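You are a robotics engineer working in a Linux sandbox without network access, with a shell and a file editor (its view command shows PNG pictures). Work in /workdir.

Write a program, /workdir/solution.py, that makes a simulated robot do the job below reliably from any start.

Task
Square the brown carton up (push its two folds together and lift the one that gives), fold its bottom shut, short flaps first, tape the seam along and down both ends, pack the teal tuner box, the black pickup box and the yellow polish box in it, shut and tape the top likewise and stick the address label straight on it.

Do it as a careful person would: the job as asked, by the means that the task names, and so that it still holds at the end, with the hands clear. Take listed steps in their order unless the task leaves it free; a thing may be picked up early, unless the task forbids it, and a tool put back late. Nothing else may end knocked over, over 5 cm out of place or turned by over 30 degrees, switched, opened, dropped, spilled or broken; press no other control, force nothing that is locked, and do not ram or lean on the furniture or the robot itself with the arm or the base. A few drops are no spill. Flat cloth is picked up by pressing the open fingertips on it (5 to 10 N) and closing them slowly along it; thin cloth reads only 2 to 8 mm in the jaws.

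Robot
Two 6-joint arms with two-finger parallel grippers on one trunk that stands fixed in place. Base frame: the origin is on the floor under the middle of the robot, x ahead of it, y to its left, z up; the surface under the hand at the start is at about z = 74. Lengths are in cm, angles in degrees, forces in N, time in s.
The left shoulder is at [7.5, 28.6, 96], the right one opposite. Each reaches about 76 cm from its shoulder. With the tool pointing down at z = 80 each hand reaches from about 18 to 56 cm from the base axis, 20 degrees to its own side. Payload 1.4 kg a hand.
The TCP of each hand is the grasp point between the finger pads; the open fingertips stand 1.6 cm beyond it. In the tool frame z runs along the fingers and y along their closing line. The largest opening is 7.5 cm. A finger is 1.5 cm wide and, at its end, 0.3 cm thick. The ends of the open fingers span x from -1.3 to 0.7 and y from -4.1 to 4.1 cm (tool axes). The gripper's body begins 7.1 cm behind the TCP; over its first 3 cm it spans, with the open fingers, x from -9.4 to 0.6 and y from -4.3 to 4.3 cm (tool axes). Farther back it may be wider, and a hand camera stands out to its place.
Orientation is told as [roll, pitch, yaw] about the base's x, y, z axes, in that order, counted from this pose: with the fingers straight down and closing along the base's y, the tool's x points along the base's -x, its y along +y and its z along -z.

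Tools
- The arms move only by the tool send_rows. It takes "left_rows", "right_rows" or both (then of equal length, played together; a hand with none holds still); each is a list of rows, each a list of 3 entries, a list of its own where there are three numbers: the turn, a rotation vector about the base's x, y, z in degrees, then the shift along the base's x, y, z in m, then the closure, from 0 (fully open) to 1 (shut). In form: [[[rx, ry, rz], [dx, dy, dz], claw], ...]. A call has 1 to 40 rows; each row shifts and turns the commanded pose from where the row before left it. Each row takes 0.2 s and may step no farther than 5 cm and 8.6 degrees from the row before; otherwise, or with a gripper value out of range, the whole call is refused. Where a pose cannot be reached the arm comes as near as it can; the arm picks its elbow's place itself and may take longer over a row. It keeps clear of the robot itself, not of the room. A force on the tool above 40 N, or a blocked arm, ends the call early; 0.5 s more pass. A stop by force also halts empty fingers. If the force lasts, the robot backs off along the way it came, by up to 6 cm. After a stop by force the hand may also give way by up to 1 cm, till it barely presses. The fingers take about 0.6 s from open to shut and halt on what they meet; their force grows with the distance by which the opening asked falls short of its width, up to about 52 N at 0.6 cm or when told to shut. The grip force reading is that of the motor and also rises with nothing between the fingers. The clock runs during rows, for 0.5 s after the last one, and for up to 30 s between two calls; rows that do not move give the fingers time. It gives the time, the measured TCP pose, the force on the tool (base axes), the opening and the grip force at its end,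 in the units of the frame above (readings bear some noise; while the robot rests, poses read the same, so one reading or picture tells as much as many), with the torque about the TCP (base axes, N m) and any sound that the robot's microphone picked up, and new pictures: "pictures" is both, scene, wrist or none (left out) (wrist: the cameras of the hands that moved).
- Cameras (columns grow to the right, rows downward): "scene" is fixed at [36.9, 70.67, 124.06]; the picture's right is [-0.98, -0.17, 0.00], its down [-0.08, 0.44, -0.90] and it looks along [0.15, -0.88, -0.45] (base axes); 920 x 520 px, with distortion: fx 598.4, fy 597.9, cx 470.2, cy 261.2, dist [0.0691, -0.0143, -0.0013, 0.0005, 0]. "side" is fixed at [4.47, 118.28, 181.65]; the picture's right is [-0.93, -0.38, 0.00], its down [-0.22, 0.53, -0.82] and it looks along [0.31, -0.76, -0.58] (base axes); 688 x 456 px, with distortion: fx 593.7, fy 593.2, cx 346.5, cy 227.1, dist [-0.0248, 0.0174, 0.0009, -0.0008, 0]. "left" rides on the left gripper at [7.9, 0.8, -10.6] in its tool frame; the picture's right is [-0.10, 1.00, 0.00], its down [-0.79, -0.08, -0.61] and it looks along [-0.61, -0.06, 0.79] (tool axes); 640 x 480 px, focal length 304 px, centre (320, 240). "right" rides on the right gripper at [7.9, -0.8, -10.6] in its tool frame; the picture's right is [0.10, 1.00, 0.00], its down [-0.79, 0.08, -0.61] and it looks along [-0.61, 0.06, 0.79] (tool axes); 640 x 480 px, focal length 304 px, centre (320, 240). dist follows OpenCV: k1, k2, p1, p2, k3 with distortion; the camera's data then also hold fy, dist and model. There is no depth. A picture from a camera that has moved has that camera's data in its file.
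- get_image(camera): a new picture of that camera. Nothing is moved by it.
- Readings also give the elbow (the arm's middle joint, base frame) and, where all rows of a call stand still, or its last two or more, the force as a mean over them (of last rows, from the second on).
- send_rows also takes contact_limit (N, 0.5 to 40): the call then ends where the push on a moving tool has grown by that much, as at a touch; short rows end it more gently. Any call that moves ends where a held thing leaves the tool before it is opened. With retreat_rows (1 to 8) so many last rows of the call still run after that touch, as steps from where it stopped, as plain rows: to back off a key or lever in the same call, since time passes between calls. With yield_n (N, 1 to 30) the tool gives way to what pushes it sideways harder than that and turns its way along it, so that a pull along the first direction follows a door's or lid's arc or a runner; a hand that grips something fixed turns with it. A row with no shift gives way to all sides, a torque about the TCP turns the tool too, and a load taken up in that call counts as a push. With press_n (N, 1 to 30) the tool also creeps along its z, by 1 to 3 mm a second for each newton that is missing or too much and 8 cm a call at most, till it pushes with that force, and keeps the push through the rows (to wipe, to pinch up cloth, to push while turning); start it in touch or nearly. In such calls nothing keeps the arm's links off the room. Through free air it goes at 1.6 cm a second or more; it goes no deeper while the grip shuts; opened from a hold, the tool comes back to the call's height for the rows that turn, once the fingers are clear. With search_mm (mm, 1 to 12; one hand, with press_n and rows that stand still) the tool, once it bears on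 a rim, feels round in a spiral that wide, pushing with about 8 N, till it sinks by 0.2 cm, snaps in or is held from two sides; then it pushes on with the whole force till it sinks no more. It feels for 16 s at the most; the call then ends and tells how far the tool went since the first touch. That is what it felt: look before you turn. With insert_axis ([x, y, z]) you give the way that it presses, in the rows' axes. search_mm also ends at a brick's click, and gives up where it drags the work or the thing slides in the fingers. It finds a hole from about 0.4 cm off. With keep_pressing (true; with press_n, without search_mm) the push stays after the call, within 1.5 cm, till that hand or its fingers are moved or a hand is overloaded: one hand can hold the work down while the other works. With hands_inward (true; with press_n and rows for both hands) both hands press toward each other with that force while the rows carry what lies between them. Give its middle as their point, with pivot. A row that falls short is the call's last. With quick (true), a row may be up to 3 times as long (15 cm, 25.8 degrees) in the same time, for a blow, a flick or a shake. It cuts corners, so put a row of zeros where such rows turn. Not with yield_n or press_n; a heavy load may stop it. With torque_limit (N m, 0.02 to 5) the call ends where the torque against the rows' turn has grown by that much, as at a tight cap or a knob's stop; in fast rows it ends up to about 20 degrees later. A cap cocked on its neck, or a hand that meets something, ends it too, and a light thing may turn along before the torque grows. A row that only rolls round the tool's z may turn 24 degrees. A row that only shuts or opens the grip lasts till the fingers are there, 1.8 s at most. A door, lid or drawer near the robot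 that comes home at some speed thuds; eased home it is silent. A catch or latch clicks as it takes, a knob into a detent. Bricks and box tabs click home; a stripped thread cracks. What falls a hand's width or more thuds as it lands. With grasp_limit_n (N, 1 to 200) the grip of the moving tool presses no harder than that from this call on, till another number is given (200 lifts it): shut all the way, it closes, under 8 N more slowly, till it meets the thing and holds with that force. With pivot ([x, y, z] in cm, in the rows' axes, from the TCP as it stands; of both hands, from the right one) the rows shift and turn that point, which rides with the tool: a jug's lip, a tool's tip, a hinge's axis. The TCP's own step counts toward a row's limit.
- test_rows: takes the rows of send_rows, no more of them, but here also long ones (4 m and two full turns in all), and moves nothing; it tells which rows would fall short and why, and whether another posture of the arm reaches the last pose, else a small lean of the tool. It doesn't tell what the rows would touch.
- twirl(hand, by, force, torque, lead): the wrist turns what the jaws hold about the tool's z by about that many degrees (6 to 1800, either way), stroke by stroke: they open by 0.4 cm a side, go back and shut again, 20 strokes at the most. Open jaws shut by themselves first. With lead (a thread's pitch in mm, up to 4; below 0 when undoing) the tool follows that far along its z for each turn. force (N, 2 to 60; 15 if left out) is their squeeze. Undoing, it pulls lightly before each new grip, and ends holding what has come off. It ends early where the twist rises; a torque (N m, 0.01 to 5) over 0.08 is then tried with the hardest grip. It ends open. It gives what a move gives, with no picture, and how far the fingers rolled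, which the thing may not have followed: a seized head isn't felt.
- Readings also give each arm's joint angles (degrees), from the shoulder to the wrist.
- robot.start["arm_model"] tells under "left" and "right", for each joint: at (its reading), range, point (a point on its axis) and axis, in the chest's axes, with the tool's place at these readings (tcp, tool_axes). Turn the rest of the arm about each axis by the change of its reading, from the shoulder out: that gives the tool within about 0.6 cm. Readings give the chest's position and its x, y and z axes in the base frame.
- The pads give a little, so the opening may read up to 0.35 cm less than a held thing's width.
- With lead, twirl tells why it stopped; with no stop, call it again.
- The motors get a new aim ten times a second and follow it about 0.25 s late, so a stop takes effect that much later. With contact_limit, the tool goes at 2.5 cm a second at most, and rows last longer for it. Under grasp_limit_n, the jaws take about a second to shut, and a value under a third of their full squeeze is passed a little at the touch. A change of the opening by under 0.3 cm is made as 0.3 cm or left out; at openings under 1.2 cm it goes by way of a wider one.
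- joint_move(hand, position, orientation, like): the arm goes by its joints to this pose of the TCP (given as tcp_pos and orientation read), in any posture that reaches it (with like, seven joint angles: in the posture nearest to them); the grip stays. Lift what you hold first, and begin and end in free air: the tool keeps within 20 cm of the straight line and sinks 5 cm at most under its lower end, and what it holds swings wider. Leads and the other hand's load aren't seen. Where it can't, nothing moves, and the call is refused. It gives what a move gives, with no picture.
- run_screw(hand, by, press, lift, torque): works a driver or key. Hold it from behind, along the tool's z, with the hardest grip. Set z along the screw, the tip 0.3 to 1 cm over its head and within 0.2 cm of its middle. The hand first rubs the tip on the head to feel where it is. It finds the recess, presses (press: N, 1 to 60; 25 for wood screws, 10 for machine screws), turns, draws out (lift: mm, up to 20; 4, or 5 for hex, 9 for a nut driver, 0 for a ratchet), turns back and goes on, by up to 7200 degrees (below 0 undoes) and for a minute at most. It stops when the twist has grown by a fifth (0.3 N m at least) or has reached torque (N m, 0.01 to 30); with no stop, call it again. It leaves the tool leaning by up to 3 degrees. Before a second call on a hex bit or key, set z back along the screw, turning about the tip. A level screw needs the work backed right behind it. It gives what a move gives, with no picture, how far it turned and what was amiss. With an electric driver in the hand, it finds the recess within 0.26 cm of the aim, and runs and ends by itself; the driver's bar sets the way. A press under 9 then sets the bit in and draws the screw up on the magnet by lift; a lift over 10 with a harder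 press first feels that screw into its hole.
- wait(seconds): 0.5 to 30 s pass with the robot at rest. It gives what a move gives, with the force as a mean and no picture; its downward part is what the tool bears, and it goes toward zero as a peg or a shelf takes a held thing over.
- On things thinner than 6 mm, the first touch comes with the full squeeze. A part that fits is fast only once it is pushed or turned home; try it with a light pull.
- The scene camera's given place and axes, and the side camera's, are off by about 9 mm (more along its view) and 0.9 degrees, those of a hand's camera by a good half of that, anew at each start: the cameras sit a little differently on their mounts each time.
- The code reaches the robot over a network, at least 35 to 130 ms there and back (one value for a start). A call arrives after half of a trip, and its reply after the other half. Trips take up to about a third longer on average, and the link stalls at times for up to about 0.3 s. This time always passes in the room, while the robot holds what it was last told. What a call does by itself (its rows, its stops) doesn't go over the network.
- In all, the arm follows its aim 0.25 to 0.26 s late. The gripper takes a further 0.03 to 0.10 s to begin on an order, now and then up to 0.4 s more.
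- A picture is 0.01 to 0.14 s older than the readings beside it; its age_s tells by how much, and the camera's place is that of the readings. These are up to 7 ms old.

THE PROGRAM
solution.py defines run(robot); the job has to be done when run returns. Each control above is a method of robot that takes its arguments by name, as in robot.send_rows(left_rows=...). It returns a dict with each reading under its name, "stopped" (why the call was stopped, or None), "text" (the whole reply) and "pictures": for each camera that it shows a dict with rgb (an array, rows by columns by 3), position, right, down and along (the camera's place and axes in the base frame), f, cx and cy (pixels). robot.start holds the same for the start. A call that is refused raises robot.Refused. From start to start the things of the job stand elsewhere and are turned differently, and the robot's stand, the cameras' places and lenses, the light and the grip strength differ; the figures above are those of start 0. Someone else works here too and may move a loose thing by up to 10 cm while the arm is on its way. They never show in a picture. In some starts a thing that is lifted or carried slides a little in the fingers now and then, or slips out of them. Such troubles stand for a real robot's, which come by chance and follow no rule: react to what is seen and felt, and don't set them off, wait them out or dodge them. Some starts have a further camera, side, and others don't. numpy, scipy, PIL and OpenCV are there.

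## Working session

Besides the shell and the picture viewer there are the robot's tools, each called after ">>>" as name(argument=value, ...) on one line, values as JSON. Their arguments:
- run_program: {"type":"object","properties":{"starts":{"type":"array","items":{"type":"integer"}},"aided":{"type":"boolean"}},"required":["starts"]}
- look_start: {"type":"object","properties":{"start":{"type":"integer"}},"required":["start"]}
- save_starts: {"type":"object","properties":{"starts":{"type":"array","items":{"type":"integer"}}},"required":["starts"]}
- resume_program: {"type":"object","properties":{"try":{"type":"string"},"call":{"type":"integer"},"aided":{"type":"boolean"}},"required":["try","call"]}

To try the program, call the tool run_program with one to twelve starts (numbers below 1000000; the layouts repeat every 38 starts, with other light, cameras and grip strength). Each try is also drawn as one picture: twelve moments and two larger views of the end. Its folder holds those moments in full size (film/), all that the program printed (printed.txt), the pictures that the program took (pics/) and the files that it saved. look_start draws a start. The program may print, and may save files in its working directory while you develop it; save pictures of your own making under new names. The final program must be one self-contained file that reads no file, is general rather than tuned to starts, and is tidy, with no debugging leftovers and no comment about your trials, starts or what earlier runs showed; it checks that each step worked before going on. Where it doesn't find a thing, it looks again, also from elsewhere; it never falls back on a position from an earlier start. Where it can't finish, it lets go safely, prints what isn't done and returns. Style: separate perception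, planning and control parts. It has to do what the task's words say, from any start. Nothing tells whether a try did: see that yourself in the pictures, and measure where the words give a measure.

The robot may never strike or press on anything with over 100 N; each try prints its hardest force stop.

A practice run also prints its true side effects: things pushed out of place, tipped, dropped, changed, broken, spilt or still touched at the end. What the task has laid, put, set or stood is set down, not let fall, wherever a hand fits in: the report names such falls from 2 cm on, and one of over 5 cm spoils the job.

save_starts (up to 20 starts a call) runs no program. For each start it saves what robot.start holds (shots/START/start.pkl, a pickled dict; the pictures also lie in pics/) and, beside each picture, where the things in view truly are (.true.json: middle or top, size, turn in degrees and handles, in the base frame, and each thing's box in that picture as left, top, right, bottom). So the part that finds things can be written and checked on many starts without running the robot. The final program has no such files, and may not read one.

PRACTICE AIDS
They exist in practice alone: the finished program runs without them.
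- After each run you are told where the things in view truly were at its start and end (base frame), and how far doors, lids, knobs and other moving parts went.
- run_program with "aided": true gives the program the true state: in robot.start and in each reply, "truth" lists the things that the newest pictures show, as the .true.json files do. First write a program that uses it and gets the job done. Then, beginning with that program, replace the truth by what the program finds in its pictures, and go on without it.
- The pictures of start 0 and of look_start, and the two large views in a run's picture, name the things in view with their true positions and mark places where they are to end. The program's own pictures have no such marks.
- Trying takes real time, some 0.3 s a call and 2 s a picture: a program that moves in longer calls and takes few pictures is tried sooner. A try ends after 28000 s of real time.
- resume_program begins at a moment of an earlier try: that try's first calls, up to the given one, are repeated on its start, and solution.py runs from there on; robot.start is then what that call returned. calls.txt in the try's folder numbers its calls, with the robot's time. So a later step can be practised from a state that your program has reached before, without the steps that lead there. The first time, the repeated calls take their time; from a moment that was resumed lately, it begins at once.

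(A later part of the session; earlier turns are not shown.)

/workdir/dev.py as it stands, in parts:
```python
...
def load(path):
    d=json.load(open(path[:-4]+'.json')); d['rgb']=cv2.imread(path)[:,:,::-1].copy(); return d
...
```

View /workdir/pics/key238.png

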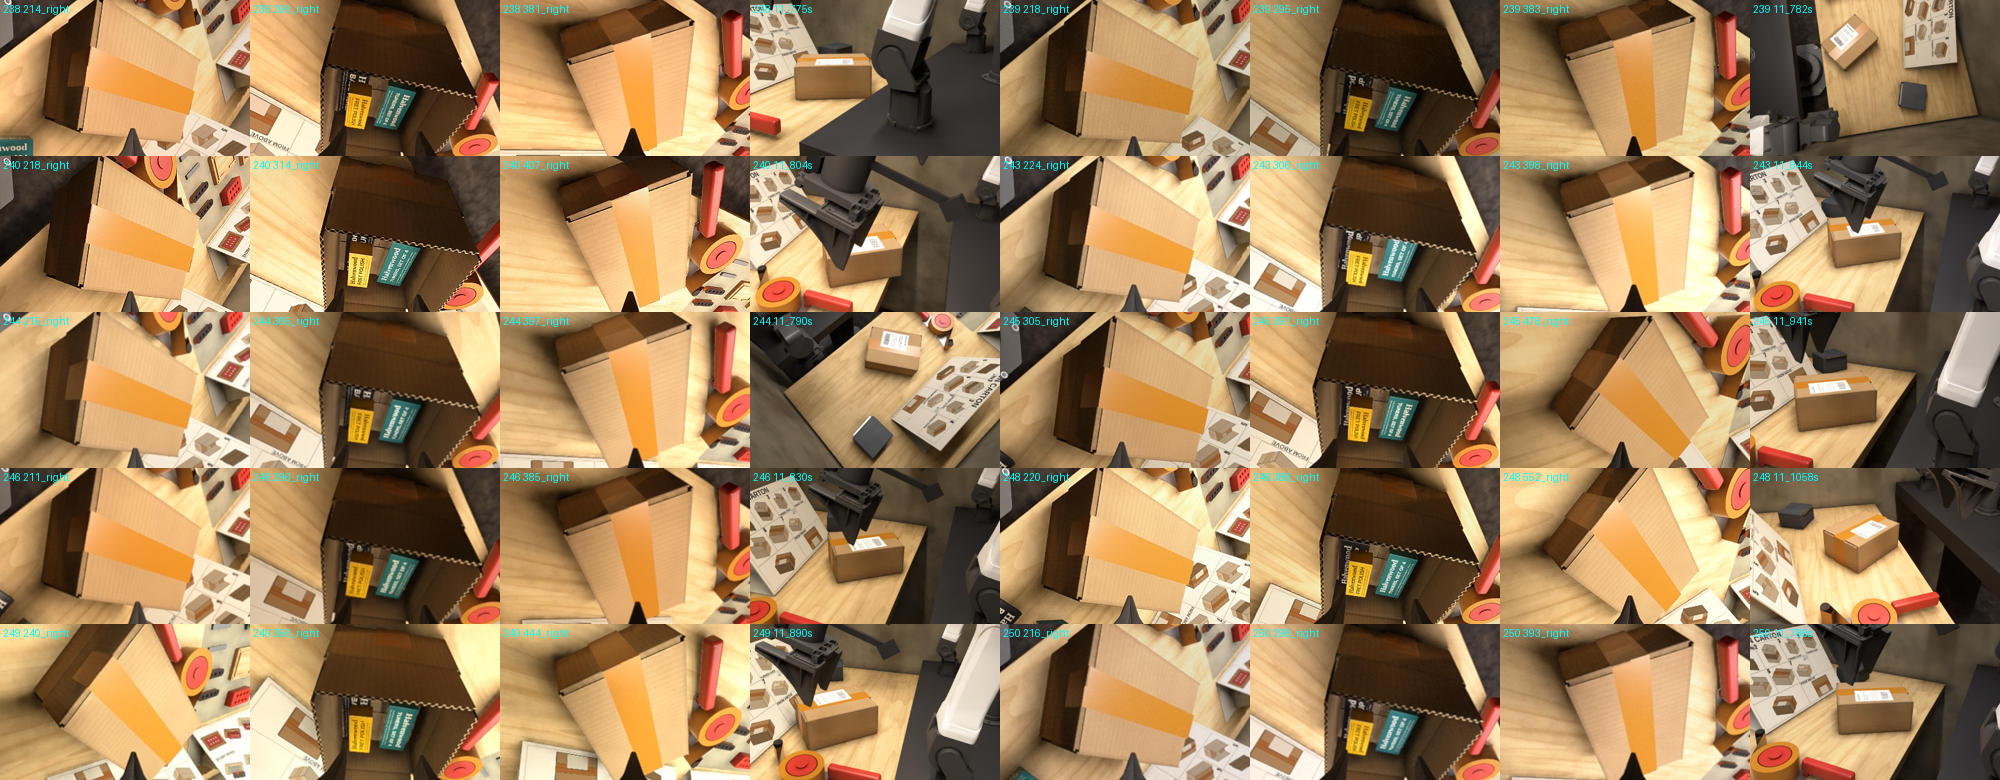

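View /workdir/pics/all248.png

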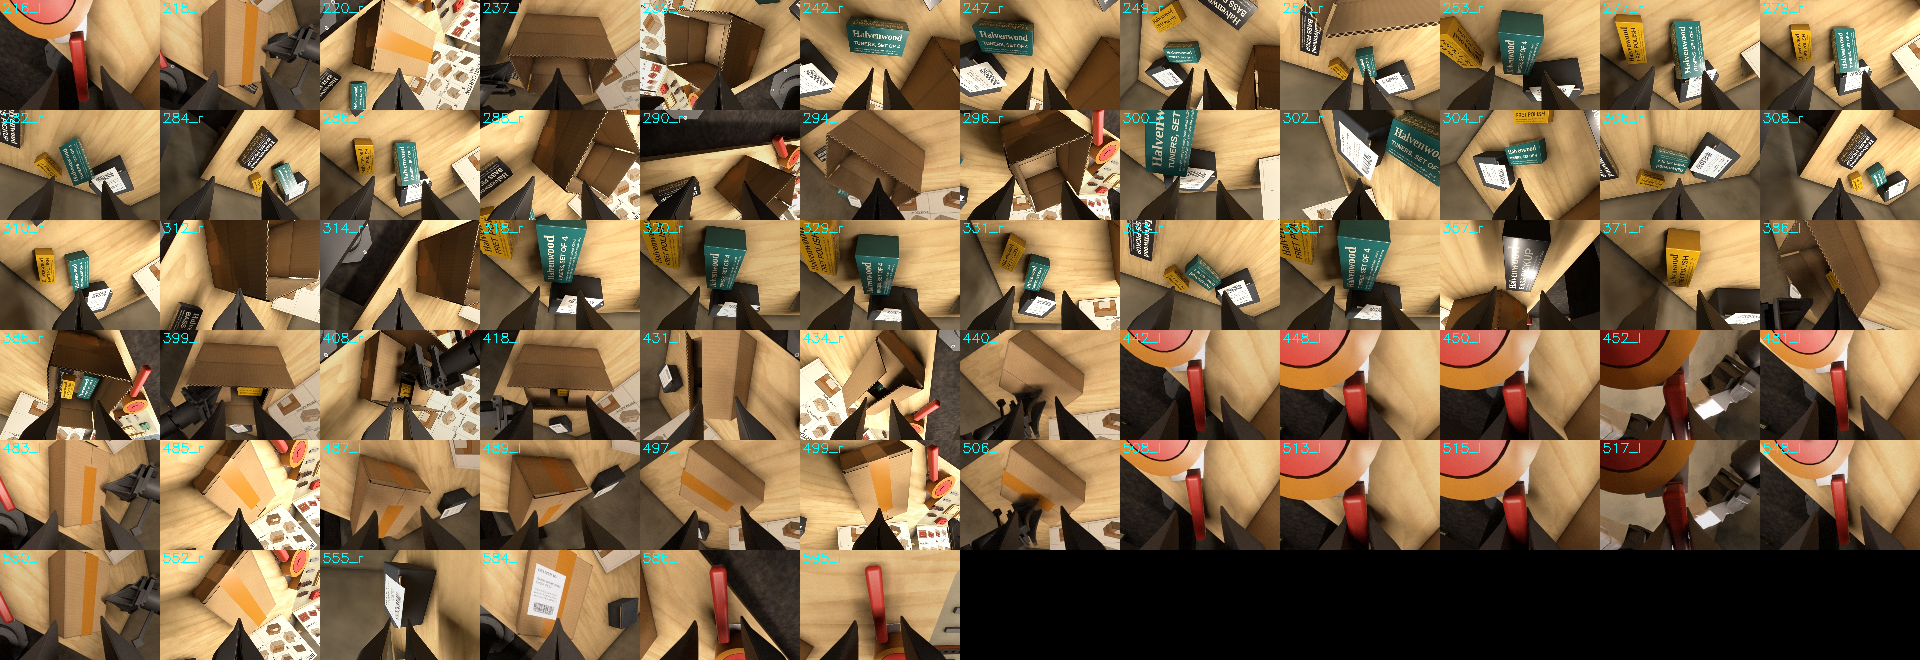

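```bash
cd /workdir && cat > _m.py <<'E'
import cv2, numpy as np, glob, os, json
d='runs/110_start248/pics/'
names="242 247 249 253 277 279 282 286 300 302 306 318 320 329 331 335".split()
ims=[]
for n in names:
    im=cv2.resize(cv2.imread(d+n+'_right.png')[:340,80:560],(400,283)); j=json.load(open(d+n+'_right.json'))
    cv2.putText(im,n+' '+str([round(x) for x in j['position']]),(5,20),0,0.6,(0,255,255),2); ims.append(im)
cv2.imwrite('pics/teal248.png',np.vstack([np.hstack(ims[i:i+4]) for i in range(0,16,4)]))
E
python3 _m.py; ls runs/110_start248/pics/*.png | sed 's/.*\///' | awk -F_ '$1<40' | tr '\n' ' '; sed -n 205,262p runs/110_start248/calls.txt | sed 's/ s send_rows//; s/ s get_image/ IMG/' | tr '\n' ';'; sed -n 62,121p src/h4_packing.py
```

```text
000_left.png 000_right.png 000_scene.png 000_side.png 005_left.png 007_left.png 009_left.png 012_left.png 014_left.png 016_left.png 019_left.png 021_left.png 023_left.png 026_left.png 028_left.png 030_left.png 034_right.png 036_right.png 039_right.png 205 423.8;206 423.8 IMG;207 425.3;208 428.4;209 430.4;210 430.5 IMG;211 432.2;212 432.3 IMG;213 435.8;214 435.8 IMG;215 441.3;216 441.4 IMG;217 443.1;218 443.8;219 444.6;220 446.4;221 447.9;222 452.2;223 453.0;224 453.8;225 454.6;226 456.3;227 457.1;228 458.7;229 460.4;230 462.4;231 466.4;232 467.1;233 467.9;234 470.7;235 471.9;236 472.9;237 474.7;238 475.5;239 475.6 IMG;240 476.9;241 477.0 IMG;242 479.2;243 479.3 IMG;244 483.0;245 483.0 IMG;246 485.3;247 485.4 IMG;248 487.6;249 487.6 IMG;250 489.7;251 489.8 IMG;252 491.8;253 495.1;254 495.9;255 495.9 IMG;256 498.2;257 498.3 IMG;258 500.9;259 506.7;260 506.7 IMG;261 513.3;262 513.3 IMG;        self.arms.unload("right")
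        self.arms.move({"right": pick[1]}, rest=2)
        self.arms.move({"right": pick[0]}, 1.5)

    def put_in(self, name, aims):
        arms, down = self.arms, [aim.changed(gap=0.0) for aim in aims[:5]]
        arms.travel("right", down[0])
        self.way_out = aims[2::-1]
        for aim in down[:4]:
            arms.move({"right": aim}, 1.5)
            if not self.holds(name) or np.linalg.norm(arms.miss("right")) > 1.2:
                raise Halted(f"the {name} does not go into the carton")
            arms.settle("right", within=0.25)
        arms.move({"right": down[4].changed(push=-Z * 3)}, 0.5)
        arms.unload("right")
        self.eyes.forget(name)
        arms.grip("right", aims[5].gap + 0.2)
        arms.move({"right": aims[5:]}, 1.5)
        self.way_out = ()

    def back_out(self):
        """Draws the hand out of the carton by the way that it went in, and sets a box that it still holds back on the table."""
        arms = self.arms
        for aim in self.way_out:
            if aim.place[2] > arms.place("right")[2]:
                with contextlib.suppress(Halted):
                    arms.move({"right": aim.changed(gap=None)}, 1.2)
        self.way_out = ()
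        for _ in range(3):
            if arms.load["right"] is not None and arms.gap("right") > 3:
                with contextlib.suppress(Trouble):
                    self.put_back(self.way_back)

    def put_back(self, pick):
        """Lowers the box, which may have slid in the jaws, till it meets the table where it was taken."""
        arms = self.arms
        arms.travel("right", pick[2].changed(gap=0.0))
        arms.settle("right")
        with contextlib.suppress(Halted):
            arms.move({"right": pick[1].changed(gap=0.0)}, 0.5, contact_limit=15)
        if arms.place("right")[2] < pick[1].place[2] + 3:
            arms.unload("right")
            arms.grip("right", pick[1].gap)
            arms.move({"right": pick[0]}, 1.5)

    def recover(self, name):
        """Finds the box and the carton again after a mishap. A box that was lost over the carton's opening lies in it."""
        arms, eyes = self.arms, self.eyes
        if arms.gap("right") < 1.0:
            arms.unload("right")
        lost = arms.load["right"] is None and name not in self.room.blocks
        if lost and eyes.carton.hull(40).distances(arms.pose("right").p) < -2.5:
            eyes.forget(name)
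        if not self.way_out:
            arms.come_off("right")
        self.back_out()
        if name in eyes.places:
            eyes.locate(name, [eyes.look_at("right", eyes.places[name].p, 26)])
        eyes.standing(UPRIGHT)
```

View /workdir/pics/teal248.png

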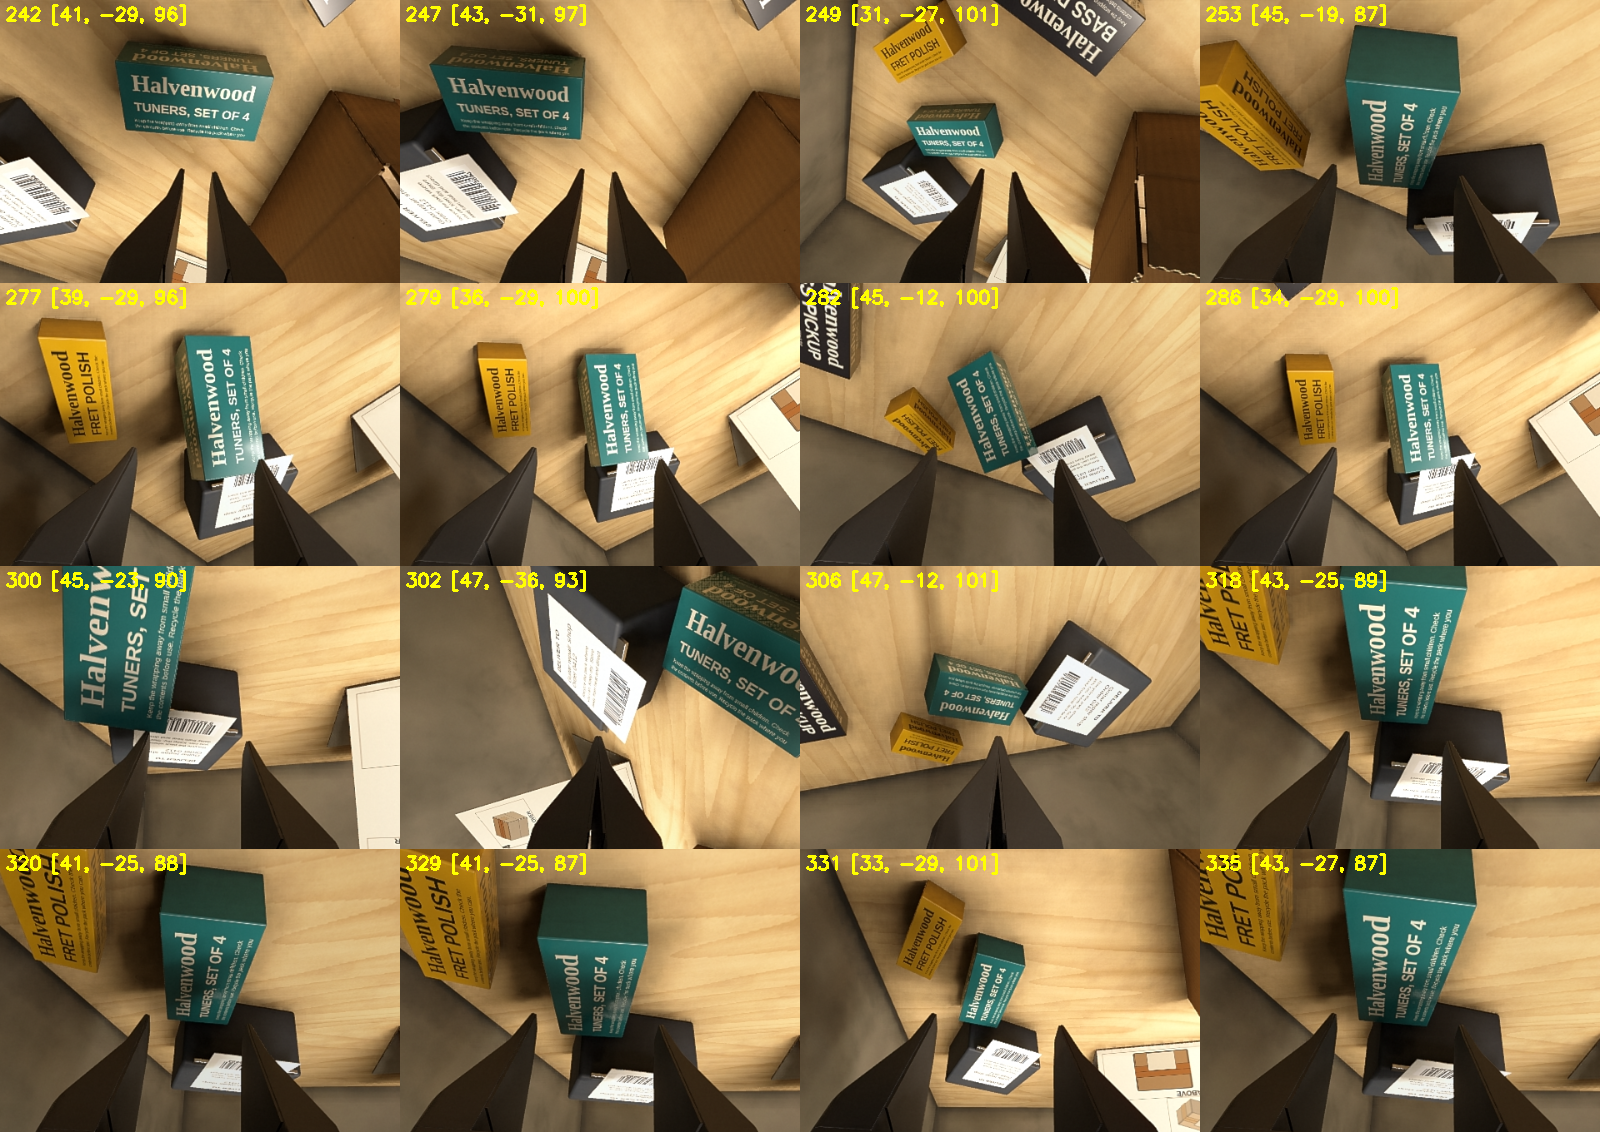

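```bash
cd /workdir && cmp solution.py runs/110_start250/solution.py && cmp solution.py runs/109_start227/solution.py && echo "same file as run"; grep -n "^import\|^from" solution.py; echo "--- leftovers:"; grep -n -i "open(\|pickle\|truth\|/workdir\|imwrite\|TODO\|debug\|start [0-9]\|layout\|trial" solution.py; echo "--- prints:"; grep -n "print(" solution.py | cut -c1-150; grep -n "^# ---" solution.py | cut -c1-130
```

```text
same file as run
1:import contextlib
2:import functools
3:import itertools
4:import math
5:import numpy as np
6:import cv2
7:from scipy.spatial.distance import cdist
8:from scipy.spatial.transform import Rotation
9:from scipy.optimize import minimize
--- leftovers:
--- prints:
3074:                print(f"Beginning a step again: {trouble}.")
3185:            print(f"Stopped while {name}: {trouble}. Not done: {', '.join(name for name, _ in steps[k:])}.")
3187:    print("The carton is packed, taped and labelled.")
11:# ---------------------------------------------------------------- geometry
96:# ---------------------------------------------------------------- arm kinematics
155:# ---------------------------------------------------------------- the robot's shape
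249:# ---------------------------------------------------------------- perception: the arms' own errors
432:# ---------------------------------------------------------------- perception: pictures
533:# ---------------------------------------------------------------- the things' shapes
650:# ---------------------------------------------------------------- perception: fitting shapes to pictures
758:# ---------------------------------------------------------------- perception: how the things look, and where they lie
979:# ---------------------------------------------------------------- planning: room for the arms
1198:# ---------------------------------------------------------------- planning: squaring the carton
1336:# ---------------------------------------------------------------- planning: the boxes and the label
1492:# ---------------------------------------------------------------- planning: carrying the carton between both hands
1665:# ---------------------------------------------------------------- planning: folding the flaps
1802:# ---------------------------------------------------------------- planning: the tape gun
1967:# ---------------------------------------------------------------- control: moving the arms
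2180:# ---------------------------------------------------------------- control: looking
2359:# ---------------------------------------------------------------- control: squaring and carrying the carton
2596:# ---------------------------------------------------------------- control: folding the flaps
2694:# ---------------------------------------------------------------- control: the tape gun
2867:# ---------------------------------------------------------------- control: the boxes and the label
3055:# ---------------------------------------------------------------- the job
```

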